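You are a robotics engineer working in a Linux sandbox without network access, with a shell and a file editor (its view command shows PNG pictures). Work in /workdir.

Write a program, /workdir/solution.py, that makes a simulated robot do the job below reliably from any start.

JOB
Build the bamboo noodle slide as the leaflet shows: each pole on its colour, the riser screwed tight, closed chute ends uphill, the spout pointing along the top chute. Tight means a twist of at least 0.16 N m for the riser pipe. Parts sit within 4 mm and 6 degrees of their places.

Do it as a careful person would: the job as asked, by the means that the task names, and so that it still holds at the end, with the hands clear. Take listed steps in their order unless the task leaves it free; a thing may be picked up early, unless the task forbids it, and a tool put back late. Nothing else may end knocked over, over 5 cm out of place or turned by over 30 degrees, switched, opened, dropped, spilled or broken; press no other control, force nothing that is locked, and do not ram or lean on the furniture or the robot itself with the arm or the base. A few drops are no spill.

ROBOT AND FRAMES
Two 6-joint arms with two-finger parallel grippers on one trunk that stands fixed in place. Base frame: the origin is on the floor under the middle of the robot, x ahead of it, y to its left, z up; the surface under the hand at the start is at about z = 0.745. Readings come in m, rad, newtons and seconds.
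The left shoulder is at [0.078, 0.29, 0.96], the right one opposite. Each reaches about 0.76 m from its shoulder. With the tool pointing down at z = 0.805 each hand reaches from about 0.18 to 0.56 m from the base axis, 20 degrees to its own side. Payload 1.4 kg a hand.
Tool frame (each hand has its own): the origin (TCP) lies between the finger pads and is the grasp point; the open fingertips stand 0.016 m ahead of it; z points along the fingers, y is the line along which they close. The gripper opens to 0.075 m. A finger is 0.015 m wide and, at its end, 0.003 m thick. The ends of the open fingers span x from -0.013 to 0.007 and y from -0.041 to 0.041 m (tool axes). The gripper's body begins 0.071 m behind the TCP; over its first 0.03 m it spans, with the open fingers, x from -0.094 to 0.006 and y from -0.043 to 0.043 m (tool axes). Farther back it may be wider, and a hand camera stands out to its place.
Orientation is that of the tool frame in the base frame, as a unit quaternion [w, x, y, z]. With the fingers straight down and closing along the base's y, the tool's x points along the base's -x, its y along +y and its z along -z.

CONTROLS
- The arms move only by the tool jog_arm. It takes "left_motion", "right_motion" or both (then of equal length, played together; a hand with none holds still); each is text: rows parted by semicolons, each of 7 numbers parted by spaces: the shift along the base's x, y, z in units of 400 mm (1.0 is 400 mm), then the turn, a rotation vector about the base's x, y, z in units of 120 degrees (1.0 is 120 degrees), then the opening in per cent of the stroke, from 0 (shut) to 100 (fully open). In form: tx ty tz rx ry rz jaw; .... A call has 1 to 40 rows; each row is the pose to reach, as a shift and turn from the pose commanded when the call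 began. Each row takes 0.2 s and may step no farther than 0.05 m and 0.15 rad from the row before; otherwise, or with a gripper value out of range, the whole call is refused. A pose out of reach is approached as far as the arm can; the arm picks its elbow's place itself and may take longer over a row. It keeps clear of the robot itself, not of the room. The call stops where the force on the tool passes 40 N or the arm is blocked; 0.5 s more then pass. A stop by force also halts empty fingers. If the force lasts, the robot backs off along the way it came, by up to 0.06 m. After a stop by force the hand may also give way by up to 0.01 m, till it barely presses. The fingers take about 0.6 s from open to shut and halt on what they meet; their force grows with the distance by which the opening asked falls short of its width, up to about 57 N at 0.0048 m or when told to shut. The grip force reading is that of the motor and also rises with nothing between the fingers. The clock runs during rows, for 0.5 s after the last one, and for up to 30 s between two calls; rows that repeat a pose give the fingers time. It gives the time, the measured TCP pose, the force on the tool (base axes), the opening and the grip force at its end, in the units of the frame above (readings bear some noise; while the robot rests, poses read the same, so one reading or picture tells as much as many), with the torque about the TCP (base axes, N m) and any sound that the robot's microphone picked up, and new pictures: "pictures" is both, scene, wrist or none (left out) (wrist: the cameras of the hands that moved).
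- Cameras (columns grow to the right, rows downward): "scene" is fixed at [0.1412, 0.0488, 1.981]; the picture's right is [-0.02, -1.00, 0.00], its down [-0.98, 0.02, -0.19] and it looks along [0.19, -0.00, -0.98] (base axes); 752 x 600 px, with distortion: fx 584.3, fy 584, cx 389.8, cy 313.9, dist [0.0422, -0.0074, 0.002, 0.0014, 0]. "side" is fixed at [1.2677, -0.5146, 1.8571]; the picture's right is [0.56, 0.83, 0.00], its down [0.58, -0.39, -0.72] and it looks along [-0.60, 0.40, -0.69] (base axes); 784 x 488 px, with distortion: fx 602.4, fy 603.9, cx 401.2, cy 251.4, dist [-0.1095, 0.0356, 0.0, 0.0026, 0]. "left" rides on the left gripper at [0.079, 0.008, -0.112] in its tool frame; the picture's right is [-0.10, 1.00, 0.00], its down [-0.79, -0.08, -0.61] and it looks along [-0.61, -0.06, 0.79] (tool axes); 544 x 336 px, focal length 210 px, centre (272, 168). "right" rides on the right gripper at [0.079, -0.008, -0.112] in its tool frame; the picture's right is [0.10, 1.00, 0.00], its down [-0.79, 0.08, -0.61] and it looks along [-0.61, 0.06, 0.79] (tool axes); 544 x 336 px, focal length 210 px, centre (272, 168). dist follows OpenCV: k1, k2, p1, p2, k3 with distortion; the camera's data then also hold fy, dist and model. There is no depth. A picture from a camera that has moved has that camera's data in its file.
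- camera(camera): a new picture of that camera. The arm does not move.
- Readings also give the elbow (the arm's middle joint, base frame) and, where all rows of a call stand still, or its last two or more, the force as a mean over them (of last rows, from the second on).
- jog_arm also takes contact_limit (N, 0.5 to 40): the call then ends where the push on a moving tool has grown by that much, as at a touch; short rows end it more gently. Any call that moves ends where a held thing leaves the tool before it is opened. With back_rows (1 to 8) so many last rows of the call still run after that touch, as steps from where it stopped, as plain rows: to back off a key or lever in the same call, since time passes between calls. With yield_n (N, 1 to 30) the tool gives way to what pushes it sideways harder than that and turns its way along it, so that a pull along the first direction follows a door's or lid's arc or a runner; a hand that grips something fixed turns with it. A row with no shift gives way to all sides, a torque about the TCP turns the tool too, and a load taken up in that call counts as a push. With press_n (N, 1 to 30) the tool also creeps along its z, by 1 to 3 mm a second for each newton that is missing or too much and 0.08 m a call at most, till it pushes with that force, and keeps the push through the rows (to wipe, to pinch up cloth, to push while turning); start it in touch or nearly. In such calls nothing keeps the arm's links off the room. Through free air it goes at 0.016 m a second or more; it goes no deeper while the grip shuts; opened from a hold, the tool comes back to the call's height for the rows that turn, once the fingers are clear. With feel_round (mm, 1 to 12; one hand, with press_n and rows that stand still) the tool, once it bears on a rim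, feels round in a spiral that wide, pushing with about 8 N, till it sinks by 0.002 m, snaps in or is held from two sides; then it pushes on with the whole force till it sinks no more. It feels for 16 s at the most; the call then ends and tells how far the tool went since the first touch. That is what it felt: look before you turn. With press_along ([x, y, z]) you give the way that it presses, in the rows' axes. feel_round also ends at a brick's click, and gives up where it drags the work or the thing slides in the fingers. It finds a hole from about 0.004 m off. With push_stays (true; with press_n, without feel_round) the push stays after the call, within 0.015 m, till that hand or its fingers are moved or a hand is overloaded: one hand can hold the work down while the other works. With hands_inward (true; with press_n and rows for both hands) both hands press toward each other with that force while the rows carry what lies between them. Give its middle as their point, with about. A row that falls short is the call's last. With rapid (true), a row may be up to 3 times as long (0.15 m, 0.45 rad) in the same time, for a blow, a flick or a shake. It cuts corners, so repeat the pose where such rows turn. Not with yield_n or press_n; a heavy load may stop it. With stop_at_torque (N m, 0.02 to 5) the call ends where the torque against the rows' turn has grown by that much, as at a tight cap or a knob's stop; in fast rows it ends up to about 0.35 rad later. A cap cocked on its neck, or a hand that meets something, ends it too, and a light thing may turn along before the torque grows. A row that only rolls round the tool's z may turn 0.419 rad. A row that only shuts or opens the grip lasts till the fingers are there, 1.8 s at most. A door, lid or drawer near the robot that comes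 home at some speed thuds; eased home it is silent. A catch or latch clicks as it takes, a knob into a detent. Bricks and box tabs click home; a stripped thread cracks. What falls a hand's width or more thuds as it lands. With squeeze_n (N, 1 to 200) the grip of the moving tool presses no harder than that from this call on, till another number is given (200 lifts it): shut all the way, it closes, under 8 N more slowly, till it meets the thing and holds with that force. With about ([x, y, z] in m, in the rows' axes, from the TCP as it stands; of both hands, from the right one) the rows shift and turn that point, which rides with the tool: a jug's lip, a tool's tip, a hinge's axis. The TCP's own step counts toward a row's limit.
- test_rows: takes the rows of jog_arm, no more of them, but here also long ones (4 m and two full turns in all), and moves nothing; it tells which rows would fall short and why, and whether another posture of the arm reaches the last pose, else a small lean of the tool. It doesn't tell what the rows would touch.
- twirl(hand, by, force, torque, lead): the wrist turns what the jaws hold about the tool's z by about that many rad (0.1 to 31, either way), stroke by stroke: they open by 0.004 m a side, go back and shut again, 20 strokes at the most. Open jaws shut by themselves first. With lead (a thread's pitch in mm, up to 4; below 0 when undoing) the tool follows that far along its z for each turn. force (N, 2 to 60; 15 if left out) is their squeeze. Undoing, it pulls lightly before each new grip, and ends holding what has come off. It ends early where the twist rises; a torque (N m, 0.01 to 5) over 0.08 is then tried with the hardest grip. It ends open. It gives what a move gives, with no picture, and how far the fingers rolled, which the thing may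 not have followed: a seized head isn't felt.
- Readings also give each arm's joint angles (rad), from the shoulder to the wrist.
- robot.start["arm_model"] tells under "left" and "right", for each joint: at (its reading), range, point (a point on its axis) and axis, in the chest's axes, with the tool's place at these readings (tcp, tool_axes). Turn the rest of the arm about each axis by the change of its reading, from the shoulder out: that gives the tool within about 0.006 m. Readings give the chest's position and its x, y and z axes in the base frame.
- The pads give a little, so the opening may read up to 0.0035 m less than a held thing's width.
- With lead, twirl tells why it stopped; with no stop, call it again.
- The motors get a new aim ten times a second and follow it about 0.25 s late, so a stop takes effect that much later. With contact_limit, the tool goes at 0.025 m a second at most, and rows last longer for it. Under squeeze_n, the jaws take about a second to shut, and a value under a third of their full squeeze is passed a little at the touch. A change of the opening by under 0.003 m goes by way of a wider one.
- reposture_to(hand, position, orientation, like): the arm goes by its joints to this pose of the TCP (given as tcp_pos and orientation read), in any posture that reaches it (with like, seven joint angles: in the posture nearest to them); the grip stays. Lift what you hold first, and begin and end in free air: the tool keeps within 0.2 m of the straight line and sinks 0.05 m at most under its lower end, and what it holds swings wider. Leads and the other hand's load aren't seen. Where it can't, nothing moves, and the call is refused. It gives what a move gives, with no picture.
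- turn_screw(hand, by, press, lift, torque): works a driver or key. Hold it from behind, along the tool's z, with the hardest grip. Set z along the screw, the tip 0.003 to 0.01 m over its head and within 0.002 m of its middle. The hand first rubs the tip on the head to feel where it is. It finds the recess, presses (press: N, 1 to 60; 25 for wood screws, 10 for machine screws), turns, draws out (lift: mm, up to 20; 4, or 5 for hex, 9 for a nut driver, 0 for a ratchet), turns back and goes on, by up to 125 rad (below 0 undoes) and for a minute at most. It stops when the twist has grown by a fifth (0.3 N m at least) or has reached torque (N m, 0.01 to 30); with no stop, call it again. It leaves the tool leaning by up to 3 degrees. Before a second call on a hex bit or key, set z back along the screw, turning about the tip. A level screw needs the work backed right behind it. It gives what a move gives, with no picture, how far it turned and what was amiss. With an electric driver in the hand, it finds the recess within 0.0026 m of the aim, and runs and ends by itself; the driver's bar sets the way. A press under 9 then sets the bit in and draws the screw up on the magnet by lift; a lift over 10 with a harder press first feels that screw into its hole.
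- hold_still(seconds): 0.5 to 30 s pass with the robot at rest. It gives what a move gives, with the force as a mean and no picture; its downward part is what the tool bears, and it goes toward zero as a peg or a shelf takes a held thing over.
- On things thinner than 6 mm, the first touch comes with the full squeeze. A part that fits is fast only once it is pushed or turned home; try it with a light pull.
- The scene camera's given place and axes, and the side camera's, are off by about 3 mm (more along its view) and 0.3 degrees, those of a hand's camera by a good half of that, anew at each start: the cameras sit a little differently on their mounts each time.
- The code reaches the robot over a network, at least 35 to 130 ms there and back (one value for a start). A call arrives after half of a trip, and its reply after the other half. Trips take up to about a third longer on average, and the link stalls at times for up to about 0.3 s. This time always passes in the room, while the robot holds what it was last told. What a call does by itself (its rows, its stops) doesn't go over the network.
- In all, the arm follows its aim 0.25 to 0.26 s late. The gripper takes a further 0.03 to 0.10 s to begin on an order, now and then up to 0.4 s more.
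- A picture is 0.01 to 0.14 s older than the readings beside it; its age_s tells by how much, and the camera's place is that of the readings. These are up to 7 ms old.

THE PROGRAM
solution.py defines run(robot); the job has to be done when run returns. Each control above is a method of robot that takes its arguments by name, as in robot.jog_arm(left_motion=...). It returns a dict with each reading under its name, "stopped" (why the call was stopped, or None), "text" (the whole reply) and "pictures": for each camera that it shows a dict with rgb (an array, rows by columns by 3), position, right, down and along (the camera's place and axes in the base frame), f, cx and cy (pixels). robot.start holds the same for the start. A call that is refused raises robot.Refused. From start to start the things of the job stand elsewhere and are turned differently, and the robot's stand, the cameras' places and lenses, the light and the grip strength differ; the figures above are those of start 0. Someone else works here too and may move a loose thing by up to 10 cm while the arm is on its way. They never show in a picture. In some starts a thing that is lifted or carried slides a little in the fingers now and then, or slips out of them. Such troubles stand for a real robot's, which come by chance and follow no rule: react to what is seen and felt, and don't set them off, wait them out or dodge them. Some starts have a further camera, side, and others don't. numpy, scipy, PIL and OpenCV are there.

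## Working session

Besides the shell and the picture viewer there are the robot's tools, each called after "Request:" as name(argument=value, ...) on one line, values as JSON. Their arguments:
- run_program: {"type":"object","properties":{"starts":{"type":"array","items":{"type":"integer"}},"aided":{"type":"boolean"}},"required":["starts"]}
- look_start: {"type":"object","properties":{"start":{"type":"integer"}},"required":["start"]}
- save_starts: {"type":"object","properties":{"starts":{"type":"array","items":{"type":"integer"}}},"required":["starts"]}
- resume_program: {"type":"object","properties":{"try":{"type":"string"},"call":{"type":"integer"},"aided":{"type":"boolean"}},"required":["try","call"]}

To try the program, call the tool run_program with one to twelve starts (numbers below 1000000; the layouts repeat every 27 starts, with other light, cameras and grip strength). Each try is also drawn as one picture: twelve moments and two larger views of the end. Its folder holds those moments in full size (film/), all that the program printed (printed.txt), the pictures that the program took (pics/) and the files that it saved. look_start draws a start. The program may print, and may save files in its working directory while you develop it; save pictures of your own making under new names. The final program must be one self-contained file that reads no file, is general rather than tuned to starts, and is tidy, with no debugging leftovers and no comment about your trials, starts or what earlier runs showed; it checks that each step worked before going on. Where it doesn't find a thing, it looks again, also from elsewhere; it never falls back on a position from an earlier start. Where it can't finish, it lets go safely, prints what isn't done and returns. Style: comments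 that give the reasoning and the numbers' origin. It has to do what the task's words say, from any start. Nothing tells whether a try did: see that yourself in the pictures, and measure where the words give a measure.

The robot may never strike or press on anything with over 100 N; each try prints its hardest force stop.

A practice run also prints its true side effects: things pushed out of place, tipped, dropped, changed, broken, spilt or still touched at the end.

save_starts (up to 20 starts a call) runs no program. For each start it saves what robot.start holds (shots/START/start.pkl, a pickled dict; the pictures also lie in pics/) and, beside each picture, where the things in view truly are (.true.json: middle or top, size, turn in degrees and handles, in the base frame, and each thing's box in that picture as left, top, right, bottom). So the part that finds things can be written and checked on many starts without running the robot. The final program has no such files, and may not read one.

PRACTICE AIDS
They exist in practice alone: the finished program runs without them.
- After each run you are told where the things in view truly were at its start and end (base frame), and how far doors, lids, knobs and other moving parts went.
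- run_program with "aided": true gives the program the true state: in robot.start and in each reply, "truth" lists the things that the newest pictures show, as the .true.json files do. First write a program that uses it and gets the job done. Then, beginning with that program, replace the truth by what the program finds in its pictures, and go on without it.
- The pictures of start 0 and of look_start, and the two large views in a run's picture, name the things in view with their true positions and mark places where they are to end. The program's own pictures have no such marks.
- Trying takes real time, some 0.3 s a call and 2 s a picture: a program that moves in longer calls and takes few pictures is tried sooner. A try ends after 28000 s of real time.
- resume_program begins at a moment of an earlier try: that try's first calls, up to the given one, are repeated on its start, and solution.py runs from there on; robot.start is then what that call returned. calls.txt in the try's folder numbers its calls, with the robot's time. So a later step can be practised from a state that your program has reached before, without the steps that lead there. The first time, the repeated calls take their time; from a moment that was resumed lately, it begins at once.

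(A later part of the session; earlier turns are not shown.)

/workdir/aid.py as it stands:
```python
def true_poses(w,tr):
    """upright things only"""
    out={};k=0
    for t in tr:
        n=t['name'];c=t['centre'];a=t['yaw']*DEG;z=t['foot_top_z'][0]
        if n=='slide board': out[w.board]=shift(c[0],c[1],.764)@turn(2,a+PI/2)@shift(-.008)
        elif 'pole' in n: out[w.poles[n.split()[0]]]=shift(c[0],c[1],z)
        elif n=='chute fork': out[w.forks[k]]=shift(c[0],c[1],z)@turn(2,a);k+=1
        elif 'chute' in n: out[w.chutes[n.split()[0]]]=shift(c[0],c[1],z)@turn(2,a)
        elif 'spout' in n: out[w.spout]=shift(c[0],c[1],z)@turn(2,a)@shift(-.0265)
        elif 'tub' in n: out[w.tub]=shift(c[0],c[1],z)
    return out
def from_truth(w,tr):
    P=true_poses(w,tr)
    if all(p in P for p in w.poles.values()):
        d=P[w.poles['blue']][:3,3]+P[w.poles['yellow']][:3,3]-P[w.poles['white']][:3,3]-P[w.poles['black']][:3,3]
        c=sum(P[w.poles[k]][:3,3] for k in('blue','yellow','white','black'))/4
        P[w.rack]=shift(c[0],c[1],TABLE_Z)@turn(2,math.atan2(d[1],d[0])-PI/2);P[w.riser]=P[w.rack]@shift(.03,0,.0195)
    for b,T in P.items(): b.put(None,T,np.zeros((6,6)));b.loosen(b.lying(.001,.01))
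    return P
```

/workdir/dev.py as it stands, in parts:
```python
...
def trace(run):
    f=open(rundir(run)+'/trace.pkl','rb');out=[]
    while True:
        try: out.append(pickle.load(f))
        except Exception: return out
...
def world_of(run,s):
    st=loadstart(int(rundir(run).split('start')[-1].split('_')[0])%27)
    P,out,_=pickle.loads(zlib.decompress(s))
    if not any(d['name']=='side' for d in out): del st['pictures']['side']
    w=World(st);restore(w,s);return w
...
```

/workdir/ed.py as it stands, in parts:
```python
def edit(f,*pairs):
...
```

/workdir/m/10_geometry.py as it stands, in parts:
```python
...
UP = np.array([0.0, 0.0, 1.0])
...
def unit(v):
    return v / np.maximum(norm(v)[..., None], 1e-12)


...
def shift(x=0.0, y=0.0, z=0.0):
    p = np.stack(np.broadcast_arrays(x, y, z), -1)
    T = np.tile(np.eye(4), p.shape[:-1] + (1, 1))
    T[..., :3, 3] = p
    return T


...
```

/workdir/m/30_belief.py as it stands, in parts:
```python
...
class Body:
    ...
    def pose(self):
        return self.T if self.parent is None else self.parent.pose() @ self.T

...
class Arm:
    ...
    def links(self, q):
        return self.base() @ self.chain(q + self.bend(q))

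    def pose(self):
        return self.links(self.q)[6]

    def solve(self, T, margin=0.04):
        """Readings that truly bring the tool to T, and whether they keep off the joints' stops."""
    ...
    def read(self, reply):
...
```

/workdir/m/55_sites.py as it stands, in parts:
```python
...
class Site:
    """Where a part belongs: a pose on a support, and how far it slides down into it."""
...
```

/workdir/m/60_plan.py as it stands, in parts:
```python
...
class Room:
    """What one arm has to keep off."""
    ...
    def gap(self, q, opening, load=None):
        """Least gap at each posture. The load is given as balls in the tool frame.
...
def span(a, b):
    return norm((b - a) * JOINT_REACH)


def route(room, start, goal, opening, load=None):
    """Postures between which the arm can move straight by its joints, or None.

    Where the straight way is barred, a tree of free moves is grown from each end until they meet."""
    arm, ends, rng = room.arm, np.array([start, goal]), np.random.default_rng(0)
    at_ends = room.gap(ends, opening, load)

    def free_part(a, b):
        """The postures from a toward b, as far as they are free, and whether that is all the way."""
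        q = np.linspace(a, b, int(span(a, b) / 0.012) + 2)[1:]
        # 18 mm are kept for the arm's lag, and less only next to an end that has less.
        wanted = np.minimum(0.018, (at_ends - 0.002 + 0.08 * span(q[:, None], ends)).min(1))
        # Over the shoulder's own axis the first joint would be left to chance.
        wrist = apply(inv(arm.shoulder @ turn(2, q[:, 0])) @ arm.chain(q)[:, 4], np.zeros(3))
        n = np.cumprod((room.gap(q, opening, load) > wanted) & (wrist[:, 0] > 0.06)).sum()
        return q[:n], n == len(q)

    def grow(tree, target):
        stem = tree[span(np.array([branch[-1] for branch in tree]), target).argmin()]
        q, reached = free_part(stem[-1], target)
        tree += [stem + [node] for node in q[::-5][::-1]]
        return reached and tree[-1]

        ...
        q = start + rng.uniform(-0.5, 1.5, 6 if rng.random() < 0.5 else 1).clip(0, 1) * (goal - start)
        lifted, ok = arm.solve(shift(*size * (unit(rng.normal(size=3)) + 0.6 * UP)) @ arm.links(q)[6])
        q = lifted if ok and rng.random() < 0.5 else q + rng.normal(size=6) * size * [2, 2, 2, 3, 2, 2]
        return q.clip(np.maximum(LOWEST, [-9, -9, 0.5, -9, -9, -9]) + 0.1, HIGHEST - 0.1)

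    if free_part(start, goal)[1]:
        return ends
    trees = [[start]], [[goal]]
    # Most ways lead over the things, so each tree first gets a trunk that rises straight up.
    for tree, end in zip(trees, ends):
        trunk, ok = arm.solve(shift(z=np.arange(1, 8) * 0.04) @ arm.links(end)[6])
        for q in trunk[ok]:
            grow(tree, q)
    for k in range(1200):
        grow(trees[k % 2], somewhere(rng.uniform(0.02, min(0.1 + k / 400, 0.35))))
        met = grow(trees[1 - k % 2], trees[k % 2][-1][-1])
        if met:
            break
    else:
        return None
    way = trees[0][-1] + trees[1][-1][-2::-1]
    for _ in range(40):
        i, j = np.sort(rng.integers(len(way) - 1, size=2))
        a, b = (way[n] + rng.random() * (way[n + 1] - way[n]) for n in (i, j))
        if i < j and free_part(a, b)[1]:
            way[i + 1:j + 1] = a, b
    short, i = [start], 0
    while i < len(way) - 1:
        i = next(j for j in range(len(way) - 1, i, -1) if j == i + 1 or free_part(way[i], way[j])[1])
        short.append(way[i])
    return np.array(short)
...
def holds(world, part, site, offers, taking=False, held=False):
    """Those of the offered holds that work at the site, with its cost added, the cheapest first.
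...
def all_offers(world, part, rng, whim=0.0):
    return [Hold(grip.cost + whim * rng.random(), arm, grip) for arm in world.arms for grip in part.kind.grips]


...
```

```bash
cd /workdir && cat m/65_find.py; cat t.py; cat dev.py; cat ed.py
```

```text
# ----------------------------------------------------------------------------------------- finding

BENCH_AREA = (0.16, -0.68), (0.82, 0.76)


def around(point):
    """The part of the bench that a thing may have got to; a bystander moves it by 10 cm at most."""
    return np.maximum(point[:2] - 0.14, BENCH_AREA[0]), np.minimum(point[:2] + 0.14, BENCH_AREA[1])


class Clue:
    """What a picture shows that the known things do not explain."""

    def __init__(self, world, view, but):
        self.view, self.step = view, 2
        self.scenery = world.scenery(but)
        self.depth, paint, _ = (a.astype(np.float32) for a in world.rays(view, self.scenery).image(self.step))
        self.tint = view.tint(view.rgb[::self.step, ::self.step])
        known = paint > ROBOT
        self.explained = np.maximum(likeness(self.tint, paint.astype(int)) * known, 0.25).astype(np.float32)
        # Paper is nearly as grey as the bench; its print tells it apart.
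        light = self.tint[..., 2]
        busy = cv2.blur(np.minimum(np.abs(light - cv2.blur(light, (3, 3))) / 0.06, 1), (7, 7))
        other = cv2.dilate(((paint > BENCH) | (light > 0.9)).astype(np.uint8), np.ones((5, 5)))
        self.gains = {MATERIAL["paper"]: np.where(other, np.float32(-0.2), busy - 0.3)}

    def gain(self, paint):
        if paint not in self.gains:
            self.gains[paint] = cv2.GaussianBlur(likeness(self.tint, paint) - self.explained, (3, 3), 0.6)
        return self.gains[paint]

    def hint(self, paints, points):
        """The best gain of these materials at or next to the points."""
        if paints not in self.gains:
            self.gains[paints] = cv2.dilate(np.max([self.gain(m) for m in paints], 0), np.ones((3, 3)))
        P = apply(inv(self.view.T), points)
        return sample(self.gains[paints], self.view.pixels(P) / self.step) * self.view.shows(P)

    def cover(self, shape, poses, count):
        """For each pose: how much better the picture is explained with the shape there, and how much
        of it is in sight. Both count as 1 for a shape that is fully seen and large enough."""
        points, normals, paint, area = shape.scatter(count)
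        T = inv(self.view.T) @ poses
        P = apply(T, points)
        facing = -((normals @ np.swapaxes(T[:, :3, :3], 1, 2)) * P).sum(-1)
        pixels = np.maximum(facing, 0) * area * self.view.f[0] ** 2 / np.maximum(P[..., 2], 0.05) ** 3
        uv = self.view.pixels(P) / self.step
        weight = pixels / (pixels.sum(1, keepdims=True) + 200)
        weight *= self.view.shows(P) & (sample(self.depth, np.round(uv)) > P[..., 2] - 0.012)
        gain = np.zeros(weight.shape)
        for m in set(paint):
            gain[:, paint == m] = sample(self.gain(m), uv[:, paint == m])
        return (weight * gain).sum(1), weight.sum(1)


def outlines(world, shape, T, others, views):
    """The traces of a shape at the pose T, each with the pixels that a twist of the shape moves it by."""
    traces = [Trace(world.rays(view, [(shape, T)] + others), 0, shape, T) for view in views]
    return [(t, t.J[:, :6] @ adjoint(inv(t.view.T) @ T)) for t in traces if t.count >= 8]


def fit(world, shape, clues, T, covariance):
    """Moves a shape onto the edges of the pictures: its pose and the counts of Trace.confirmed."""
    taken, counts = np.zeros(6), np.zeros(2)
    for width, reach in ((1, None), (0.4, None), (0, 4), (0, 2.5)):
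        at = T @ twist(taken)
        traces = [Trace(world.rays(c.view, [(shape, at)] + c.scenery), 0, shape, at) for c in clues]
        traces = [t for t in traces if t.count >= 8]
        if not traces:
            break
        jacobians = [adjoint(inv(t.view.T) @ at) for t in traces]
        if reach is None:
            # Many poses are tried at first, so that a nearer but wrong edge does not catch the fit.
            steps = np.random.default_rng(0).multivariate_normal(0 * taken, width ** 2 * covariance, 800, method="eigh")
            votes = np.zeros(len(steps))
            for trace, J in zip(traces, jacobians):
                moves = (steps @ (trace.J[:, :6] @ J).T).astype(np.float32)
                trace.scan(np.clip(2.5 * moves.std() + 1, 2, 25))
                k = slice(None, None, trace.count // 120 + 1)
                miss = (trace.offset[k] - moves[:, k, None]) / (1 + trace.reach / 12)
                votes += (trace.score[k] / (1 + miss ** 2)).max(-1).mean(-1) * trace.count ** 0.5
            T = at @ twist(steps[votes.argmax()])
            continue
        for trace in traces:
            trace.floor[3:6, 3:6] += np.eye(3) * (0.5 / trace.view.f[0]) ** 2
        taken, _, ys = align(traces, jacobians, covariance, taken, reach)
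        counts = np.sum([t.confirmed(y) for t, y in zip(traces, ys)], 0)
    return T @ twist(taken), counts


Find = namedtuple("Find", "T merit cover edges")


def search(world, body, views, rests=None, area=BENCH_AREA, yaws=None):
    """The pose within the area that explains the pictures best, or None if none is convincing.

    Colours pick a few places out of a grid of all places and turns; edges then decide."""
    kind, clues = body.kind, [Clue(world, view, [body]) for view in views]
    shape = Shape(*(moved(b.on_root(), piece) for b in world.things if b.root() is body for piece in b.kind.pieces))
    others = [s for b in world.known([body]) for s in placed(b.kind.solids, b.pose())]
    step = np.clip(shape.radius / 5, 0.007, 0.018)
    places = np.c_[tuple(grid(*(np.arange(a, b, step) for a, b in zip(*area))))]
    paints = tuple(m for m in set(shape.paint) if shape.areas[shape.paint == m].sum() > 0.2 * shape.areas.sum())
    ring, guesses = wreath(1.4 * shape.radius, TABLE_Z, 0, 12)[:, :3], []

    def surround(clue, x):
        """The same colour all round a place tells of something larger, such as a wooden table."""
        return np.maximum(clue.hint(paints, np.c_[x[:, :2], 0 * x[:, 0]][:, None] + ring), 0).mean(1)

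    for rest in rests or kind.rests[:1]:
        middle = apply(rest, shape.middle)
        period = 2 * PI if abs(rest[2, 2]) < 0.5 else kind.period
        swing = min(1.3 * step / shape.radius, 0.3) if period else 0.0

        def poses(x):
            return (shift(x[:, 0], x[:, 1], level_under(world, x[:, :2], [body])) @ turn(2, x[:, 2])
                    @ shift(-middle[0], -middle[1]) @ rest)

        def score(x, count):
            covers = [np.hstack([c.cover(shape, poses(part), count) for part in np.array_split(x, len(x) // 3000 + 1)]) for c in clues]
            return sum(gain - sight * surround(c, x) for c, (gain, sight) in zip(clues, covers))

        # Only places where some picture has the right colour are worth turning the shape at.
        spots = np.c_[places, level_under(world, places, [body]) + middle[2]]
        hint = sum(c.hint(paints, spots) - surround(c, places) for c in clues)
        k = np.argsort(-hint)[:1500]
        i, yaw = grid(k[hint[k] > 0.1], np.arange(*(yaws or (0, period - 1e-6)), swing) if period else [0.0])
        if not len(i):
            continue
        x = np.c_[places[i], yaw]
        x = x[np.argsort(-score(x, 60))[:800]]
        x = x[unlike(x, 2 * step, 2 * swing)[:24]]
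        for size in (0.6, 0.3):
            moves = np.unique(np.c_[tuple(grid(*[(-1, 0, 1)] * 3))] * [step, step, swing] * size, axis=0)
            tried = x[:, None] + moves
            scores = score(tried.reshape(-1, 3), 160).reshape(len(x), -1)
            x = tried[np.arange(len(x)), scores.argmax(1)]
        for k in np.argsort(-scores.max(1))[unlike(x[np.argsort(-scores.max(1))], 2 * step, 2 * swing)]:
            T = poses(x[k:k + 1])[0]
            if kind.balls is None or gaps(others, apply(T, kind.balls[:, :3]), kind.balls[:, 3]).min() > -0.014:
                guesses.append((scores[k].max(), T, swing))
    guesses.sort(key=lambda guess: -guess[0])

    def fitted(T, swing):
        A = adjoint(inv(T) @ shift(*apply(T, shape.middle)))
        return judge(world, shape, clues, T, A @ spread([0.7 * step] * 2, 0.0003, 0.003, 0.003, 0.7 * swing) @ A.T), swing

    finds = []
    for k, (value, T, swing) in enumerate(guesses[:16]):
        convinced = any(find.edges > 0.65 for find, _ in finds)
        if value < 0.03 or (convinced and (k >= 6 or value < 0.5 * guesses[0][0])):
            break
        finds.append(fitted(T, swing))
    if not finds:
        return None
    best, swing = max(finds, key=lambda find: find[0].merit)
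    for _ in range(2 if best.edges < 0.8 else 0):
        best = max(best, fitted(best.T, swing)[0], key=lambda find: find.merit)
    return best if best.cover > 0.08 and best.edges > 0.45 else None


def judge(world, shape, clues, T, covariance):
    T, (hits, count) = fit(world, shape, clues, T, covariance)
    gain, sight = np.sum([c.cover(shape, T[None], 300) for c in clues], 0)[:, 0]
    edges = hits / (count + 6)
    return Find(T, max(gain, 0) ** 0.5 * edges ** 2, gain / (sight + 0.15), edges)


def refit(world, body, views, slack):
    """The best pose within the covariance "slack" of the believed one."""
    shape, clues = body.kind.shape, [Clue(world, view, [body]) for view in views]
    poses = body.pose() @ twist(np.random.default_rng(0).multivariate_normal(np.zeros(6), slack, 500, method="eigh"))
    poses = poses[np.argsort(-sum(clue.cover(shape, poses, 200)[0] for clue in clues))[:5]]
    best = max((judge(world, shape, clues, T, slack / 9) for T in [body.pose(), *poses]), key=lambda find: find.merit)
    return max(best, judge(world, shape, clues, best.T, slack / 25), key=lambda find: find.merit)


def slipped(world, body, views, slack):
    """A pose within the slack at which clearly more edges match than at the believed one, or None.

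    A pipe that slides along its axis still matches with its long sides, and these outvote its ends.
    So the directions that the matching edges tell least about are searched one by one."""
    variances, axes = np.linalg.eigh(slack)
    root, told = axes * np.sqrt(np.maximum(variances, 0)), np.zeros((6, 6))
    traces = [(trace, J @ root) for trace, J in outlines(world, body.kind.shape, body.pose(), world.scenery([body]), views)]
    for trace, J in traces:
        trace.scan(np.clip(2 * norm(J).max(), 2, 25))
        told += (J.T * trace.hits(np.zeros(trace.count))) @ J
    steps = (np.linspace(-2, 2, 81)[:, None, None] * np.linalg.eigh(told)[1].T).reshape(-1, 6)
    gains = sum(t.hits(steps @ J.T).sum(1) - t.hits(np.zeros(t.count)).sum() for t, J in traces) + np.zeros(len(steps))
    step, points = twist(root @ steps[gains.argmax()]), body.kind.shape.points
    far = norm(apply(body.kind.like(step, np.eye(4)), points) - points).max() > 0.0025
    # An end that is seen from close by has some twenty points.
    return body.pose() @ step if far and gains.max() > 10 else None


def unlike(x, distance, angle):
    """Indices of the rows (x, y, turn) that are not close to an earlier one."""
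    close = (norm(x[:, None, :2] - x[:, :2]) < distance) & (np.abs(wrap(x[:, None, 2] - x[:, 2])) <= angle)
    return np.flatnonzero(~np.tril(close, -1).any(1))


def find(world, body, views, **how):
    """Searches for a thing that is not yet known and takes it into the world."""
    found = search(world, body, views, **how) if body.T is None else None
    if found:
        body.lay(found.T, 0.005, 0.02 + 0.001 / body.kind.shape.radius)
        body.ends_seen = 0.0
    return bool(found)


def find_all(world, views):
    """Looks for all that is not yet known, large things first, since they explain most."""
    for body in [world.rack, world.tub, world.strainer] + [world.chutes[s] for s in ("long", "medium", "short")] + [world.spout]:
        find(world, body, views)
    for fork in world.forks:
        if fork.T is None and not find(world, fork, views):
            break
    # The leaflet stands behind the board and faces the robot.
    x, y = world.board.T[:2, 3]
    find(world, world.leaflet, views, area=((x + 0.17, y - 0.35), (x + 0.55, y + 0.35)), yaws=(-0.4, 0.4))


def sort_chutes(world, views):
    """Deals the three lengths out to the chutes that have been found, all at once: with an end in the
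    shade a short one passes for a longer one, but then the longer one is left over.

    Tells by how many edge points the best deal leads."""
    chutes = [chute for chute in world.chutes.values() if chute.site is None]
    places, table = [c for c in chutes if c.T is not None], {}

    def support(shape, T, others):
        """Matching edge points less half of all, at the best of a few places along the chute."""
        traces, slides = outlines(world, shape, T, others, views), np.linspace(-0.01, 0.01, 21)
        score = 0 * slides
        for trace, J in traces:
            trace.scan(np.clip(0.01 * np.abs(J[:, 0]).max(), 2, 25))
            score += trace.hits(slides[:, None] * J[:, 0]).sum(1) - trace.telling.sum() / 2
        return score.max(), T @ shift(slides[score.argmax()])

    for place in places:
        for chute in chutes:
            spare = np.ptp(chute.kind.shape.points[:, 0]) - np.ptp(place.kind.shape.points[:, 0])
            table[place, chute] = max((support(chute.kind.shape, place.pose() @ shift(x), world.scenery([place]))
                                       for x in {-spare / 2, 0, spare / 2}), key=lambda result: result[0])
    deals = [list(zip(places, deal)) for deal in permutations(chutes, len(places))]
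    scores = np.array([sum(table[pair][0] for pair in deal) for deal in deals] + [-np.inf])
    changes = [(place, chute, place.ends_seen) for place, chute in deals[scores.argmax()] if place is not chute]
    for place, _, _ in changes:
        place.T = None
    for place, chute, evidence in changes:
        chute.lay(table[place, chute][1], 0.002, 0.005)
        chute.ends_seen = evidence
    return np.ptp(np.sort(scores)[-2:])


def orient(world, chute, view):
    """Turns a chute end for end if the picture says so. The wall at its closed end is browner than
    the cane, by 0.08 or more in log(red / green); half of that parts the two cases."""
    others, cane, wall = world.scenery([chute]), MATERIAL["cane"], MATERIAL["wicker"]
    (_, this, owner), (_, other, _) = (world.rays(view, [(chute.kind.shape, chute.pose() @ turn(2, yaw))] + others).image(1)
                                       for yaw in (0, PI))
    red, this, other = view.tint(view.rgb[owner == 0])[:, 0], this[owner == 0], other[owner == 0]
    plain = red[(this == cane) & (other == cane)]
    for sign, end in ((1, red[(this == wall) & (other == cane)]), (-1, red[(this == cane) & (other == wall)])):
        if len(plain) > 50 and len(end):
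            chute.ends_seen += sign * np.clip((end.mean() - np.median(plain)) / 0.04 - 1, -1, 1) * min(len(end) / 40, 1)
    if chute.ends_seen < 0:
        chute.put(chute.parent, chute.pose() @ turn(2, PI), chute.lying(0.003, 0.015))
        chute.ends_seen *= -1
exec(open('dev.py').read())
for run,n in (('019_start10',35),('019_start24',32)):
    m=[e for e in trace(run) if e[0]=='mark' and e[1]<=n][-1];w=world_of(run,m[3]);rng=np.random.default_rng(0);b=w.board
    H=holds(w,b,Site(None,b.pose(),0.),all_offers(w,b,rng));h=H[0];a=h.arm
    goal,ok=a.solve(shift(*h.way_in)@b.pose()@h.copy@h.grip.T);room=Room(w,a)
    print(len(H),a.name,ok,a.aimed,goal,room.gap(np.array([a.aimed,goal]),h.grip.opening),[apply(inv(a.shoulder @ turn(2, q[0])) @ a.chain(q)[4], np.zeros(3)) for q in (a.aimed,goal)])
    print(room.gap(np.linspace(a.aimed,goal,16),h.grip.opening).round(3),route(room,a.aimed,goal,h.grip.opening) is not None)
import glob,pickle,json,time,sys
for f in sorted(glob.glob('/workdir/m/[1-8]*.py')): exec(compile(open(f).read(),f,'exec'))
exec(open('/workdir/rec.py').read());exec(open('/workdir/aid.py').read())
def loadstart(s): return pickle.load(open(f'/workdir/shots/{s}/start.pkl','rb'))
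def truth(s):
    T={}
    for f in glob.glob(f'/workdir/shots/{s}/pics/*.true.json'):
        for t in json.load(open(f))['things']: T[(t['name'],tuple(t['centre']))]=t
    return list(T.values())
def sheet(ims,cols,out='/workdir/v/m.png'):
    h=max(i.shape[0] for i in ims);w=max(i.shape[1] for i in ims);W=np.zeros((h*((len(ims)+cols-1)//cols),w*cols,3),np.uint8)
    for k,i in enumerate(ims): W[k//cols*h:k//cols*h+i.shape[0],k%cols*w:k%cols*w+i.shape[1]]=i
    cv2.imwrite(out,W)

import functools
@functools.cache
def trace(run):
    f=open(rundir(run)+'/trace.pkl','rb');out=[]
    while True:
        try: out.append(pickle.load(f))
        except Exception: return out
def rundir(run): return sorted(glob.glob('/workdir/runs/'+run+'*'))[0]
_P={}
def pic(run,n,cam):
    if (run,cam) not in _P:
        calls=[e[1] for e in trace(run) if e[0]=='call' and e[2]=='camera' and e[3]['camera']==cam]
        fs=sorted(glob.glob('%s/pics/*_%s.png'%(rundir(run),cam)),key=lambda f:int(f.split('/')[-1].split('_')[0]))
        _P[run,cam]=dict(zip(calls,fs[len(fs)-len(calls):]))
    p=_P[run,cam][max(k for k in _P[run,cam] if k<=n)][:-4];d=json.load(open(p+'.json'));d['rgb']=cv2.imread(p+'.png')[:,:,::-1];return d
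def world_of(run,s):
    st=loadstart(int(rundir(run).split('start')[-1].split('_')[0])%27)
    P,out,_=pickle.loads(zlib.decompress(s))
    if not any(d['name']=='side' for d in out): del st['pictures']['side']
    w=World(st);restore(w,s);return w
def view_of(w,run,e):
    v=View(pic(run,e[1],e[2]),w.cameras[e[2]]);v.robot=w.robot_shapes(v.camera);return v
def layout(s):
    w=World(loadstart(s));restore(w,pickle.load(open('/workdir/worlds.pkl','rb'))[s]);w.surveying=False;B=w.board.T
    if w.leaflet.T is None or s==14: w.leaflet.put(None,shift(B[0,3]+.29,B[1,3],TABLE_Z),np.zeros((6,6)))
    if w.strainer.T is None: w.strainer.put(None,shift(B[0,3]+.24,B[1,3]+.3,TABLE_Z),np.zeros((6,6)))
    for a in w.arms: a.q=a.aimed=np.array([1.3*a.side,-.6,2.1,.9,0,0])
    return w
def edit(f,*pairs):
    f='/workdir/m/'+[x for x in __import__('os').listdir('/workdir/m') if x.startswith(str(f))][0] if isinstance(f,int) else f
    s=open(f).read()
    for a,b in pairs:
        if isinstance(a,tuple):
            assert s.count(a[0])==1,(f,a,s.count(a[0]));i=s.index(a[0]);j=s.index(a[1],i) if a[1] else len(s);s=s[:i]+b+s[j:];continue
        assert s.count(a)==1,(f,a,s.count(a))
        s=s.replace(a,b)
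    open(f,'w').write(s)
```

```bash
cd /workdir && cat m/40_sight.py; cat rec.py x/common.py; cat dry.py; cat sm.py; cat show.sh
```

```text
# ------------------------------------------------------------------------------------------- sight

COLOUR_TABLE = np.array([c or (0, 0, 99, 99, -99, 99) for c in COLOURS.values()], np.float32)


def likeness(tint, paint):
    """How well colours fit materials, from 0 to 1; dark pixels are noisier and get more room."""
    c = COLOUR_TABLE[paint]
    grain = 0.0006 * np.exp(-2 * tint[..., 2])
    off = np.maximum(np.maximum(c[..., 4] - tint[..., 2], tint[..., 2] - c[..., 5]), 0) / 0.15
    d2 = ((tint[..., 0] - c[..., 0]) ** 2 / (c[..., 2] ** 2 + grain)
          + (tint[..., 1] - c[..., 1]) ** 2 / (c[..., 3] ** 2 + 2 * grain) + off ** 2)
    return 1 / (1 + (d2 / 4) ** 2)


def sample(image, uv):
    flat = uv.reshape(-1, 2).astype(np.float32)
    rows = np.pad(flat, ((0, 1024 - len(flat) % 1024), (0, 0))).reshape(-1, 1024, 2)
    values = cv2.remap(image, rows, None, cv2.INTER_LINEAR, borderMode=cv2.BORDER_REPLICATE)
    return values.reshape((-1,) + image.shape[2:])[:len(flat)].reshape(uv.shape[:-1] + image.shape[2:])


def given_pose(picture):
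    axes = np.array([picture["right"], picture["down"], picture["along"]], float).T
    return pose(Rotation.from_matrix(axes).as_matrix(), picture["position"])


class View:
    """One picture, freed of lens distortion."""

    def __init__(self, picture, camera):
        self.camera, self.T = camera, camera.pose()
        self.f = np.array([picture["f"], picture.get("fy", picture["f"])], float)
        self.c = np.array([picture["cx"], picture["cy"]], float) - 0.5
        self.rgb = np.asarray(picture["rgb"], np.float32)[:, :, :3].copy()
        self.size = np.array(self.rgb.shape[1::-1])
        if np.any(picture.get("dist")):
            K = np.array([[self.f[0], 0, self.c[0]], [0, self.f[1], self.c[1]], [0, 0, 1]])
            maps = cv2.initUndistortRectifyMap(K, np.array(picture["dist"], float), None, K,
                                               self.rgb.shape[1::-1], cv2.CV_32FC1)
            self.rgb = cv2.remap(self.rgb, *maps, cv2.INTER_CUBIC).clip(0, 255)
        self.robot = []                        # the robot's own shapes as they stood
        self.seen = {}                         # for each thing: edge points confirmed, and expected

    def pixels(self, P):
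        return P[..., :2] / np.maximum(P[..., 2:], 1e-3) * self.f + self.c

    def shows(self, P, border=3):
        uv = self.pixels(P)
        return (P[..., 2] > 0.02) & (uv > border).all(-1) & (uv < self.size - 1 - border).all(-1)

    def tint(self, rgb):
        L = np.log(rgb + 4) - self.camera.grey
        return np.stack([L[..., 0] - L[..., 1], L[..., 1] - L[..., 2], L[..., 1]], -1)


class Rays:
    """Tells what lies behind a pixel, given shapes and their poses in the base frame."""

    def __init__(self, view, things):
        self.view, back = view, inv(view.T)
        triangles, paint, owner = [], [], []
        for i, (shape, T) in enumerate(things):
            T = back @ T
            facing = shape.normals @ inv(T)[:3, 3] > shape.levels
            triangles.append(apply(T, shape.points)[shape.faces[facing]])
            paint.append(shape.paint[facing])
            owner.append(np.full(facing.sum(), i))
        t = np.vstack(triangles)
        uv = t[..., :2] / np.maximum(t[..., 2:], 1e-4) * view.f + view.c
        lo, hi = uv.min(1), uv.max(1)
        k = (t[..., 2].max(1) > 0.02) & (hi > 0).all(1) & (lo < view.size - 1).all(1)
        t, self.paint, self.owner = t[k], np.concatenate(paint)[k], np.concatenate(owner)[k]
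        self.lo, self.hi = lo[k].astype(np.float32), hi[k].astype(np.float32)
        self.walls = np.cross(t[:, [1, 2, 0]], t[:, [2, 0, 1]])
        self.volume = (t[:, 0] * self.walls[:, 0]).sum(1)

    def nearest(self, uv, i, j):
        """Depth, material and owner at the pixels, trying pixel i with triangle j."""
        depth, paint, owner = np.full(len(uv), 9.0), np.full(len(uv), ANY), np.full(len(uv), -1)
        ray = np.c_[(uv - self.view.c) / self.view.f, np.ones(len(uv))]
        w = np.einsum("nab,nb->na", self.walls[j], ray[i])
        inside = (w.max(1) <= 0) & (w.sum(1) < 0)
        z = self.volume[j[inside]] / w[inside].sum(1)
        order = np.argsort(-z)
        i, j = i[inside][order], j[inside][order]
        depth[i], paint[i], owner[i] = z[order], self.paint[j], self.owner[j]
        return depth, paint, owner

    def at(self, uv):
        k = np.flatnonzero((self.hi >= uv.min(0)).all(1) & (self.lo <= uv.max(0)).all(1))
        u, v = uv.astype(np.float32).T[:, :, None]
        i, j = np.nonzero((u >= self.lo[k, 0]) & (u <= self.hi[k, 0]) & (v >= self.lo[k, 1]) & (v <= self.hi[k, 1]))
        return self.nearest(uv, i, k[j])

    def image(self, step):
        """The same for every step-th pixel of the whole picture."""
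        w, h = (self.view.size + step - 1) // step
        lo = np.ceil(self.lo / step).clip(0, [w, h]).astype(int)
        span = np.maximum(np.floor(self.hi / step).clip(-1, [w - 1, h - 1]).astype(int) - lo + 1, 0)
        count = span.prod(1)
        j = np.repeat(np.arange(len(lo)), count)
        row, column = np.divmod(np.arange(len(j)) - (np.cumsum(count) - count)[j], span[j, 0])
        v, u = grid(np.arange(h), np.arange(w))
        found = self.nearest(np.c_[u, v] * float(step), (lo[j, 1] + row) * w + lo[j, 0] + column, j)
        return [a.reshape(h, w) for a in found]


class Trace:
    """The visible edges of one shape in one view, and the picture's edges that may be theirs.

    Its seven unknowns are the shape's twist in the camera's frame and a swelling of its outline,
    which bloom and blur cause and which must not pass for a change of distance."""

    SPACING = 3.0

    def __init__(self, rays, me, shape, T):
        self.view = view = rays.view
        T = inv(view.T) @ T
        facing = (shape.normals @ inv(T)[:3, 3] > shape.levels)[shape.sides]
        ends = apply(T, shape.points)[shape.edges[(facing[:, 0] != facing[:, 1]) | (facing[:, 0] & shape.sharp)]]
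        a, b = ends[:, 0], ends[:, 1]
        steps = norm(np.cross(a, b)) / np.maximum((a[:, 2] + b[:, 2]) / 2, 0.04) ** 2 * view.f[0] / self.SPACING
        steps = np.minimum(steps, 150) * (np.maximum(a[:, 2], b[:, 2]) > 0.02)
        total = np.cumsum(steps)
        marks = np.arange(0.5, steps.sum())
        k = np.searchsorted(total, marks)
        P = b[k] + (a[k] - b[k]) * ((total[k] - marks) / steps[k])[:, None]
        inside = view.shows(P)
        P, k = P[inside], k[inside]
        self.count = len(P)
        if not self.count:
            return
        uv = view.pixels(P)
        n = unit(view.pixels(P + 1e-4 * unit(b[k] - a[k])) - uv)[:, ::-1] * [-1, 1]
        beside = uv + n * np.array([-0.15, 0.15, -1.6, 1.6])[:, None, None]
        depth, paint, owner = (x.reshape(4, -1) for x in rays.at(beside.reshape(-1, 2)))
        mine = owner == me
        masked = (paint == ROBOT) & ~mine & (depth < P[:, 2] + 0.01)
        ok = (depth[:2].min(0) > P[:, 2] - 0.0015) & mine[:2].any(0) & ~masked.any(0)
        P, self.uv, self.n, self.paint, mine = P[ok], uv[ok], n[ok], paint[2:, ok], mine[:, ok]
        self.count = len(P)
        if not self.count:
            return
        # A crease between faces of one colour may be lit alike on both sides: its lack proves nothing.
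        self.telling = self.paint[0] != self.paint[1]
        g = np.c_[self.n * view.f / P[:, 2:], -(self.n * view.f * P[:, :2]).sum(1) / P[:, 2] ** 2]
        self.J = np.c_[g, np.cross(P, g), mine[0] * 1.0 - mine[1]]
        # Noise of half a pixel, and the models are good to about half a millimetre.
        self.weight = np.where(self.telling, 1, 0.4) / (0.5 ** 2 + (0.0005 * view.f[0] / P[:, 2]) ** 2)
        # What all edges of a thing share does not average out.
        middle = P.mean(0)
        A = adjoint(shift(*middle))
        self.floor = np.diag([0.0] * 6 + [0.25 ** 2])
        self.floor[:6, :6] = A @ spread([0.0002 + 0.12 * middle[2] / view.f[0]] * 3, [0.0015] * 3) @ A.T

    def scan(self, reach):
        """Finds the three best edges across each point that have the right colours on both sides."""
        self.reach = reach
        t = np.arange(-2 * math.ceil(reach) - 5, 2 * math.ceil(reach) + 6) / 2
        line = self.uv[:, None] + self.n[:, None] * t[:, None]
        aside = self.n[:, None, ::-1] * [1, -1]
        colour = sum(sample(self.view.rgb, line + aside * s) for s in (-1, 0, 1)) / 3
        slope = norm(colour[:, 5:-3] - colour[:, 3:-5])
        before, here, after = slope[:, :-2], slope[:, 1:-1], slope[:, 2:]
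        tint = self.view.tint(colour)
        fit = ((0.08 + 0.92 * likeness(tint[:, 1:-9], self.paint[0][:, None]))
               * (0.08 + 0.92 * likeness(tint[:, 9:-1], self.paint[1][:, None])))
        sharp = np.clip((here / (colour[:, 5:-5].mean(2) + 25) - 0.03) / 0.13, 0, 1)
        score = sharp * fit * ((here >= before) & (here > after))
        best = np.argsort(-score * np.exp(-(t[5:-5] / reach) ** 2 / 2), 1)[:, :3]
        offset = t[5:-5] + 0.25 * (before - after) / np.minimum(before - 2 * here + after, -1e-6)
        self.score = np.take_along_axis(score, best, 1)
        self.offset = np.take_along_axis(offset, best, 1).clip(-99, 99)

    def equations(self, y, blur):
        pull = self.score / (1 + ((self.offset - (self.J @ y)[:, None]) / blur) ** 2) ** 2
        target = (pull * self.offset).sum(1) / (pull.sum(1) + 1e-9)
        weighted = self.J.T * (pull.max(1) * self.weight / max(1, blur))
        return weighted @ self.J, weighted @ target

    def hits(self, moves):
        """From 0 to 1, whether each point lies on an edge once it is moved by so many pixels."""
        close = np.exp(-((self.offset - moves[..., None]) / 1.3) ** 2)
        return (np.minimum(2.5 * self.score, 1) * close).max(-1) * self.telling

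    def confirmed(self, y):
        """How many points that ought to show as edges do, and how many there are."""
        return self.hits(self.J @ y).sum(), self.telling.sum()


def align(traces, jacobians, P, taken, reach):
    """One round of fitting: from the prior covariance P and the step taken so far to the whole step.

    Returns that step, the loss of covariance, and each trace's own seven unknowns."""
    A = np.vstack([np.pad(J, ((0, 1), (0, 0))) for J in jacobians])
    blocks = [slice(k, k + 7) for k in range(0, len(A), 7)]
    S = A @ P @ A.T
    for trace, b in zip(traces, blocks):
        S[b, b] += trace.floor
        doubt = np.sqrt(((trace.J @ S[b, b]) * trace.J).sum(1).mean())
        trace.scan(np.clip(2.5 * doubt + 1, 2, reach))
    before, y, H, g = A @ taken, np.zeros(len(A)), np.zeros_like(S), np.zeros(len(A))
    for share in (0.6, 0.45, 0.33, 0.24, 0.17, 0.12, 0.1):
        for trace, b in zip(traces, blocks):
            H[b, b], g[b] = trace.equations(y[b], max(share * trace.reach, 0.9))
        M = np.eye(len(A)) + H @ S
        k = np.linalg.solve(M, g + H @ before)
        y = S @ k - before
    AP = A @ P
    return AP.T @ k, AP.T @ np.linalg.solve(M, H) @ AP, [y[b] for b in blocks]


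# ---- development recorder
import pickle,time,os,base64,zlib
np.set_printoptions(precision=4,suppress=True,linewidth=170,legacy='1.25')
import re
def snap(w):
    nodes=w.belief.nodes;ix=lambda n:None if n is None else nodes.index(n);out=[]
    for n in nodes:
        d={k:v for k,v in n.__dict__.items() if k not in('belief','kind','parent','load','camera','index','found','lens','site')}
        if d.get('grip') is not None: d['grip']=tuple(d['grip'])
        for k in('parent','load'):
            if hasattr(n,k): d['@'+k]=ix(getattr(n,k))
        if getattr(n,'site',None): d['#site']=(ix(n.site.support),n.site.local)
        out.append(d)
    return zlib.compress(pickle.dumps((w.belief.P.astype(np.float64),out,{k:v for k,v in w.__dict__.items() if isinstance(v,(bool,int,float,str))})),1)
def restore(w,s):
    P,out,misc=pickle.loads(zlib.decompress(s));w.belief.P=P;nodes=w.belief.nodes;w.__dict__.update(misc)
    for n,d in zip(nodes,out):
        for k,v in d.items():
            if k[0]=='@': setattr(n,k[1:],None if v is None else nodes[v])
            elif k=='grip' and v is not None: n.grip=Grip(*v)
            elif k=='#site': n.site=min((s for st in getattr(w,'steps',None) or leaflet_steps(w) for s,_ in st if s.support is nodes[v[0]]),key=lambda s:np.abs(s.local-v[1]).sum())
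            else: setattr(n,k,v)
def overlay(w,view,sc=2,text=''):
    im=cv2.resize((255*(view.rgb[:,:,::-1]/255)**.7).astype(np.uint8),None,fx=sc,fy=sc,interpolation=cv2.INTER_CUBIC)
    sh=w.scenery();rays=w.rays(view,sh)
    for i,(s,T) in enumerate(sh):
        t=Trace(rays,i,s,T)
        if t.count:
            t.scan(2);ok=(np.minimum(2.5*t.score,1)*np.exp(-(t.offset/1.3)**2)).max(1)>.4
            for u,o,tl in zip(t.uv,ok,t.telling): cv2.circle(im,tuple(int(v) for v in((u+.5)*sc-.5)*16),12,(255,255,0) if o else (255,0,255) if tl else (160,160,160),-1,cv2.LINE_AA,4)
    cv2.putText(im,text,(4,14),0,.5,(0,255,255),1)
    return im
class Spy:
    """counts calls and logs them"""
    def __init__(s,robot,n=0):
        s._r=robot;s.n=n;s.start=robot.start;s.Refused=robot.Refused;s.t0=time.time();s.tr=0;s.f=open('trace.pkl','wb');s.rig=None;s.clock=0;s.pics=0
    def put(s,*a): pickle.dump(a,s.f);s.f.flush()
    def __getattr__(s,k):
        def f(**kw):
            t=time.time();r=getattr(s._r,k)(**kw);s.tr+=time.time()-t;s.n+=1;s.clock=r.get('clock',s.clock);s.pics+=len(r.get('pictures') or ())
            s.put('call',s.n,k,kw,{a:b for a,b in r.items() if a not in('pictures','scene','side','left','right')})
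            if k!='camera':
                t=[l for l in r['text'].split('\n') if not l.startswith(('clock','left_','right_','left joints','right joints','chest','truth'))]
                if t or r['stopped']: note('   [%d]'%s.n,k,{a:b for a,b in kw.items() if 'motion' not in a},'|'.join(t)[:300],'STOP:' if r['stopped'] else '',r['stopped'] or '')
            return r
        return f
def spy_on(robot,n=0):
    global SPY
    SPY=Spy(robot,n);old=World.observe
    def observe(w,view):
        before=snap(w);v=old(w,view);SPY.put('look',SPY.n,view.camera.name,before,snap(w),{b.name+str(b.index.start):c for b,c in v.seen.items()});return v
    World.observe=observe
    return SPY
LOG=[]
def note(*a):
    if not LOG: LOG.append(open('log.txt','w'))
    print(re.sub(r'(\d\.\d{4})\d+',r'\1',' '.join(map(str,a))),file=LOG[0],flush=True)
def say(*a): note('[%d %.0fs]'%(SPY.n,SPY.clock),*a)
def mark(w,tag): SPY.put('mark',SPY.n,tag,snap(w));say('MARK',tag)
def done(): say('real %.0f s, robot calls %.0f s, %d pics'%(time.time()-SPY.t0,SPY.tr,SPY.pics))
import traceback
def begin(robot,cls=Builder):
    if RESUME:
        spy=spy_on(robot,RESUME[0]);names=[d['name'] for d in pickle.loads(zlib.decompress(base64.b64decode(RESUME[1])))[1][2:6] if 'grey' in d]
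        st=dict(robot.start);st['pictures']={c:robot.camera(camera=c)['pictures'][c] for c in names}
        spy.start=st;rig=cls(spy);restore(rig.world,base64.b64decode(RESUME[1]))
        for c in st['pictures']: rig.world.view(c,st['pictures'][c])
        return rig
    rig=cls(spy_on(robot));rig.survey();mark(rig.world,'surveyed');return rig
"""dry run: perfect kinematics, no pictures"""
exec(open('/workdir/dev.py').read())
import traceback
orient=lambda *a:None
Wrench.tighten=lambda s:setattr(s.site,'tight',True)
class Fake:
    Refused=KeyError
    def __init__(s,st): s.start=st;s.n=0;s.clock=0;s.t0=time.time();s.tr=0;s.pics=0
    def put(s,*a): pass
class Blind:
    seen={}
class Dry(Builder):
    def look(s,*names): SPY.pics+=len(names);s.views=[Blind() for n in names];return s.views
    def jog(s,arm,postures,**o):
        assert np.isfinite(postures).all()
        SPY.n+=1;SPY.clock+=.7+.2*len(postures);arm.q=arm.aimed=np.array(postures[-1])
        room=Room(s.world,arm)
        arm.width=arm.opening or (arm.grip.width if arm.load else getattr(s,'next_width',.022))
        return False
    def take(s,part,hold): s.next_width=hold.grip.width;super().take(part,hold)
    def release(s,arm,site,*a):
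        p=arm.load;super().release(arm,site,*a);p.put(site.support,site.pose(),np.zeros((6,6)))
    def confirm(s,*a): return True
    def check_chutes(s): pass
    def relocate(s,*a): pass
    def hunt(s,p): raise Trouble('hunt')
for s in map(int,sys.argv[1:]):
    st=loadstart(s);SPY=Fake(st);b=Dry(SPY);w=b.world=layout(s);b.steps=w.steps=leaflet_steps(w);lines=[]
    def note(*a): lines.append(re.sub(r'(\d\.\d{4})\d+',r'\1',' '.join(map(str,a))))
    import builtins;P=builtins.print;print=lambda *a:None
    for c in w.cameras: w.view(c,st['pictures'][c])
    for a in w.arms: a.load=None;a.opening=a.width=STROKE
    for t in w.things: t.site=None
    t=time.time()
    import signal;signal.signal(signal.SIGALRM,lambda *a:1/0);signal.alarm(200)
    try: b.build()
    except Exception: P(traceback.format_exc())
    open('v/dry%d.txt'%s,'w').write('\n'.join(lines))
    P(s,'%ds cpu, %d calls %d s sim %d pics, %d transfers'%(time.time()-t,SPY.n,SPY.clock,SPY.pics,sum('RESULT' in l for l in lines)),'left:',[p[0].name for _,p in b.open_sites()],[l for l in lines if 'TROUBLE' in l],flush=True)
"""python3 sm.py runprefix : compact summary of each try"""
import sys,glob,re
for d in sorted(glob.glob('/workdir/runs/'+sys.argv[1]+'*')):
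    if not d.endswith('.png'):
        L=open(d+'/log.txt').read().split('\n');ev=[];F=[]
        for l in L:
            m=re.match(r'\[(\d+) \d+s\] +(.*)',l)
            if 'STOP:' in l: ev.append(l.strip()[:30]+l[l.index('STOP:'):][:90])
            if 'Error' in l: ev.append(l[:150])
            if not m: continue
            n,t=m.groups();w=t.split()[0]
            if w in('TROUBLE','relocate','follow','hunt','examine'): ev.append(n+' '+t[:90])
            if w=='missing' and t!='missing []': ev.append(t)
            if w=='torque': ev.append(t[:11])
            if w=='slipped': v=[float(x) for x in re.findall(r'-?\d+\.\d*(?:e-?\d+)?',t)];ev.append('%s slip %s %.0f'%(n,t.split()[1],1e3*max(map(abs,v[:3]))))
            if w=='FINAL':
                v=[float(x) for x in re.findall(r'-?\d+\.\d*',t)];F.append((sum(x*x for x in v[:3])**.5,sum(x*x for x in v[3:])**.5,t.split()[1]))
        print(d.split('/')[-1],'hover',sum('hover' in l for l in L),'/',sum('RESULT' in l and ' site ' in l for l in L),'refit',sum('refit' in l for l in L),'worst %.1f %s, %.1f deg %s'%(max(F)[0],max(F)[2],*max((f[1],f[2]) for f in F)) if F else '',len(F))
        print('   ',' | '.join(ev[:int(sys.argv[2]) if len(sys.argv)>2 else 14]))
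#!/bin/bash
awk -v a=$2 -v b=$3 'match($0,/\[[0-9]+/){n=substr($0,RSTART+1,RLENGTH-1)+0; if(n>=a&&n<=b)print}' /workdir/runs/$1/log.txt | grep -vE "MARK|inspect \[\]" | cut -c1-${5:-140} | head -${4:-25}
```

```bash
cd /workdir && cp -r m m_bak4 && cat > t.py <<'E'
exec(open('dev.py').read())
for run,n in (('019_start10',35),('019_start24',32)):
    m=[e for e in trace(run) if e[0]=='mark' and e[1]<=n][-1];w=world_of(run,m[3]);rng=np.random.default_rng(0);b=w.board
    H=holds(w,b,Site(None,b.pose(),0.),all_offers(w,b,rng));h=H[0];a=h.arm
    T=shift(*h.way_in)@b.pose()@h.copy@h.grip.T
    goal,ok=a.solve(T);room=Room(w,a)
    print(len(H),a.name,ok,h.way_in,T[:3,3],T[:3,2],goal)
    for d in (UP,unit(h.way_in),unit(UP+[1,0,0])):
        q,ok=a.solve(shift(*(d[:,None]*np.arange(0,.12,.01)))@T);print((room.gap(q,h.grip.opening)*1e3).round(1),ok*1,span(q[-1],goal))
    t=time.time();print(route(room,a.aimed,goal,h.grip.opening) is not None,time.time()-t)
E
python3 t.py
```

```text
14 left True [0.0001 0.0001 0.055 ] [0.1996 0.1445 0.8602] [-0.0019 -0.0021 -1.    ] [-0.7542 -0.0501  2.3496  0.7848 -0.0001 -0.724 ]
[11.5 11.5 12.5 18.4 26.7 35.8 40.  40.  40.  40.  40.  40. ] [1 1 1 1 1 1 1 1 1 1 1 1] 0.21991599198469625
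[11.5 11.5 12.6 18.5 26.7 35.9 40.  40.  40.  40.  40.  40. ] [1 1 1 1 1 1 1 1 1 1 1 1] 0.21991710910508294
[11.5 11.3 11.2 12.6 16.8 22.3 28.6 36.  40.  40.  40.  40. ] [1 1 1 1 1 1 1 1 1 1 1 1] 0.25815143196121515
False 3.6539454460144043
16 left True [0.0004 0.0001 0.055 ] [0.2004 0.0452 0.8608] [-0.0067 -0.0023 -1.    ] [-0.962   0.2678  1.9916  0.8527 -0.0103 -0.8361]
[11.5 11.5 12.5 18.4 26.7 35.8 40.  40.  40.  40.  40.  40. ] [1 1 1 1 1 1 1 1 1 1 1 1] 0.2020368355787208
[11.5 11.5 12.6 18.5 26.7 35.9 40.  40.  40.  40.  40.  40. ] [1 1 1 1 1 1 1 1 1 1 1 1] 0.2022940773059952
[11.5 11.1 10.7 12.1 16.3 21.9 28.2 35.7 40.  40.  40.  40. ] [1 1 1 1 1 1 1 1 1 1 1 1] 0.2555960554145422
False 3.848393678665161
```

```bash
cd /workdir && cat > e1.py <<'E'
exec(open('ed.py').read())
edit(60,("    at_ends = room.gap(ends, opening, load)\n","    at_ends, widening = room.gap(ends, opening, load), 0.08\n"),
("(at_ends - 0.002 + 0.08 * span(q[:, None], ends))","(at_ends - 0.002 + widening * span(q[:, None], ends))"),
(("    # Most ways lead over the things","        grow(trees[k % 2], somewhere"),'''    for k in range(1200):
        if k % 200 == 0:
            # Most ways lead over the things, so each tree gets a trunk that rises straight up. The way
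            # out of a pocket stays narrow for a while, so each round asks less of it than the last.
            for tree, end in zip(trees, ends):
                trunk, ok = arm.solve(shift(z=np.arange(1, 8) * 0.04) @ arm.links(end)[6])
                widening = 0.08 / (1 + k / 200)
                for q in trunk[ok]:
                    grow(tree, q)
'''))
E
python3 e1.py; python3 t.py | grep -E "^(True|False)"
```

```text
True 0.6422479152679443
True 0.6588189601898193
```

```bash
cd /workdir && ls runs | tail -20; grep -h "RESULT.*chute.*site" runs/019_start14*/log.txt | cut -c1-150 | head -20; for d in runs/019_start*/; do grep -h "FINAL.*chute" $d/log.txt | sed 's/.*FINAL//' | tr '\n' ' '; echo; done
```

```text
015_start8
016_start0
017_start0
017_start1
017_start13
017_start21
017_start25
017_start5
018_start1
018_start13
018_start5
018_start9
019_start10
019_start14
019_start16
019_start18
019_start2
019_start24
019_start3
019_start6
[766 1414s] RESULT medium chute site [-0.7349 -0.1845  0.6829] [ 0.0446  0.6338 -0.0087] [279.1998 346.    ] True
[809 1479s] RESULT short chute site [-0.8413  0.1862  0.7088] [-0.0833 -0.138  -0.0548] [329.3819 387.    ] True
[849 1543s] RESULT long chute site [1.8445 1.238  0.3551] [ 0.0993  0.1407 -0.501 ] [440.7297 523.    ] True
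[906 1624s] RESULT long chute site [ 1.6805  1.972  -0.0485] [-0.1256 -0.0247 -0.1053] [240.65 343.  ] True
[966 1720s] RESULT long chute site [0.5111 3.2666 0.7886] [ 1.2141  0.0868 -0.0331] [283.4275 368.    ] True
[1008 1781s] RESULT long chute site [3.023  2.1423 0.0719] [-0.2447 -0.1132 -0.5846] [235.3711 381.    ] True
[1047 1841s] RESULT long chute site [0.7148 2.4611 0.6472] [-0.3436  0.0575  0.0339] [231.8508 372.    ] True
[1088 1903s] RESULT long chute site [1.8467 2.9867 0.1312] [ 0.1774 -0.1131 -0.145 ] [200.5565 298.    ] True
[1129 1963s] RESULT long chute site [1.6623 2.6532 0.7444] [-0.4047  0.1395 -0.0147] [187.3642 303.    ] True
[1170 2023s] RESULT long chute site [2.7271 3.1406 0.416 ] [0.1274 0.0927 0.0249] [183.5355 281.    ] True
[1213 2086s] RESULT long chute site [0.2431 2.524  0.6107] [0.1647 0.1241 0.0796] [289.2901 411.    ] True
[1254 2147s] RESULT long chute site [2.1229 3.1409 0.0188] [0.2079 0.0574 0.0731] [128.4503 204.    ] True
[1295 2210s] RESULT long chute site [0.2747 2.4599 0.4238] [-0.0718  0.1158  0.1792] [248.213 381.   ] True
[1335 2272s] RESULT long chute site [2.7574 2.538  0.6607] [-0.4027  0.2236  0.0495] [191.21 311.  ] True
[1375 2334s] RESULT long chute site [1.7676 2.99   0.5036] [-0.1234  0.0695  0.0625] [194.4774 304.    ] True
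[1415 2392s] RESULT long chute site [ 0.6564  1.4331 -0.0869] [-0.1539 -0.022  -0.3703] [290.4 410. ] True
 medium chute [-1.5  0.2  0.4] [0.3 0.5 0.1]  short chute [ 0.3 -0.9  0.5] [-1.2 -0.1  0.3]  long chute [ 1.9 -0.7  0.4] [ 0.1  0.2 -0.1] 
 medium chute [-1.5 -0.1  0.7] [0.9 0.5 0. ]  short chute [-0.7  0.   0.5] [ 0.1 -0.  -0. ]  long chute [1.3 1.3 0.1] [-0.3 -0.  -0.2] 
 medium chute [-1.  -0.6  0.4] [ 0.1  0.4 -0.1]  short chute [ 0.4 -1.1  0.5] [0.1 0.  0.2]  long chute [0.3 0.8 0.4] [0.2 0.2 0.1] 

 medium chute [ 0.6 -1.3  0.5] [ 0.3  0.4 -0.1]  short chute [0.4 0.7 0. ] [ 0.5 -0.1 -0.1]  long chute [ 1.4 -0.  -0. ] [-0.1  0.3 -0.2] 
 medium chute [-0.1 -0.5  0.4] [0.9 0.4 0. ]  short chute [-0.   0.9  0.1] [-0.2  0.2  0.3]  long chute [-0.1 -0.1 -0. ] [-0.4  0.2  0.1] 
 medium chute [-1.2  0.3  0.8] [-0.   0.5 -0.3]  short chute [0.9 0.5 0.7] [-0.1 -0.1 -0.4]  long chute [2.3 0.2 0.7] [ 0.2  0.3 -0. ] 
 medium chute [-2.3 -1.1  0.3] [0.4 0.3 0.3]  short chute [-0.5  0.4  0.3] [-0.4  0.1  0. ]  long chute [-1.5  0.2 -0.1] [-0.7  0.3 -0.1] 
```

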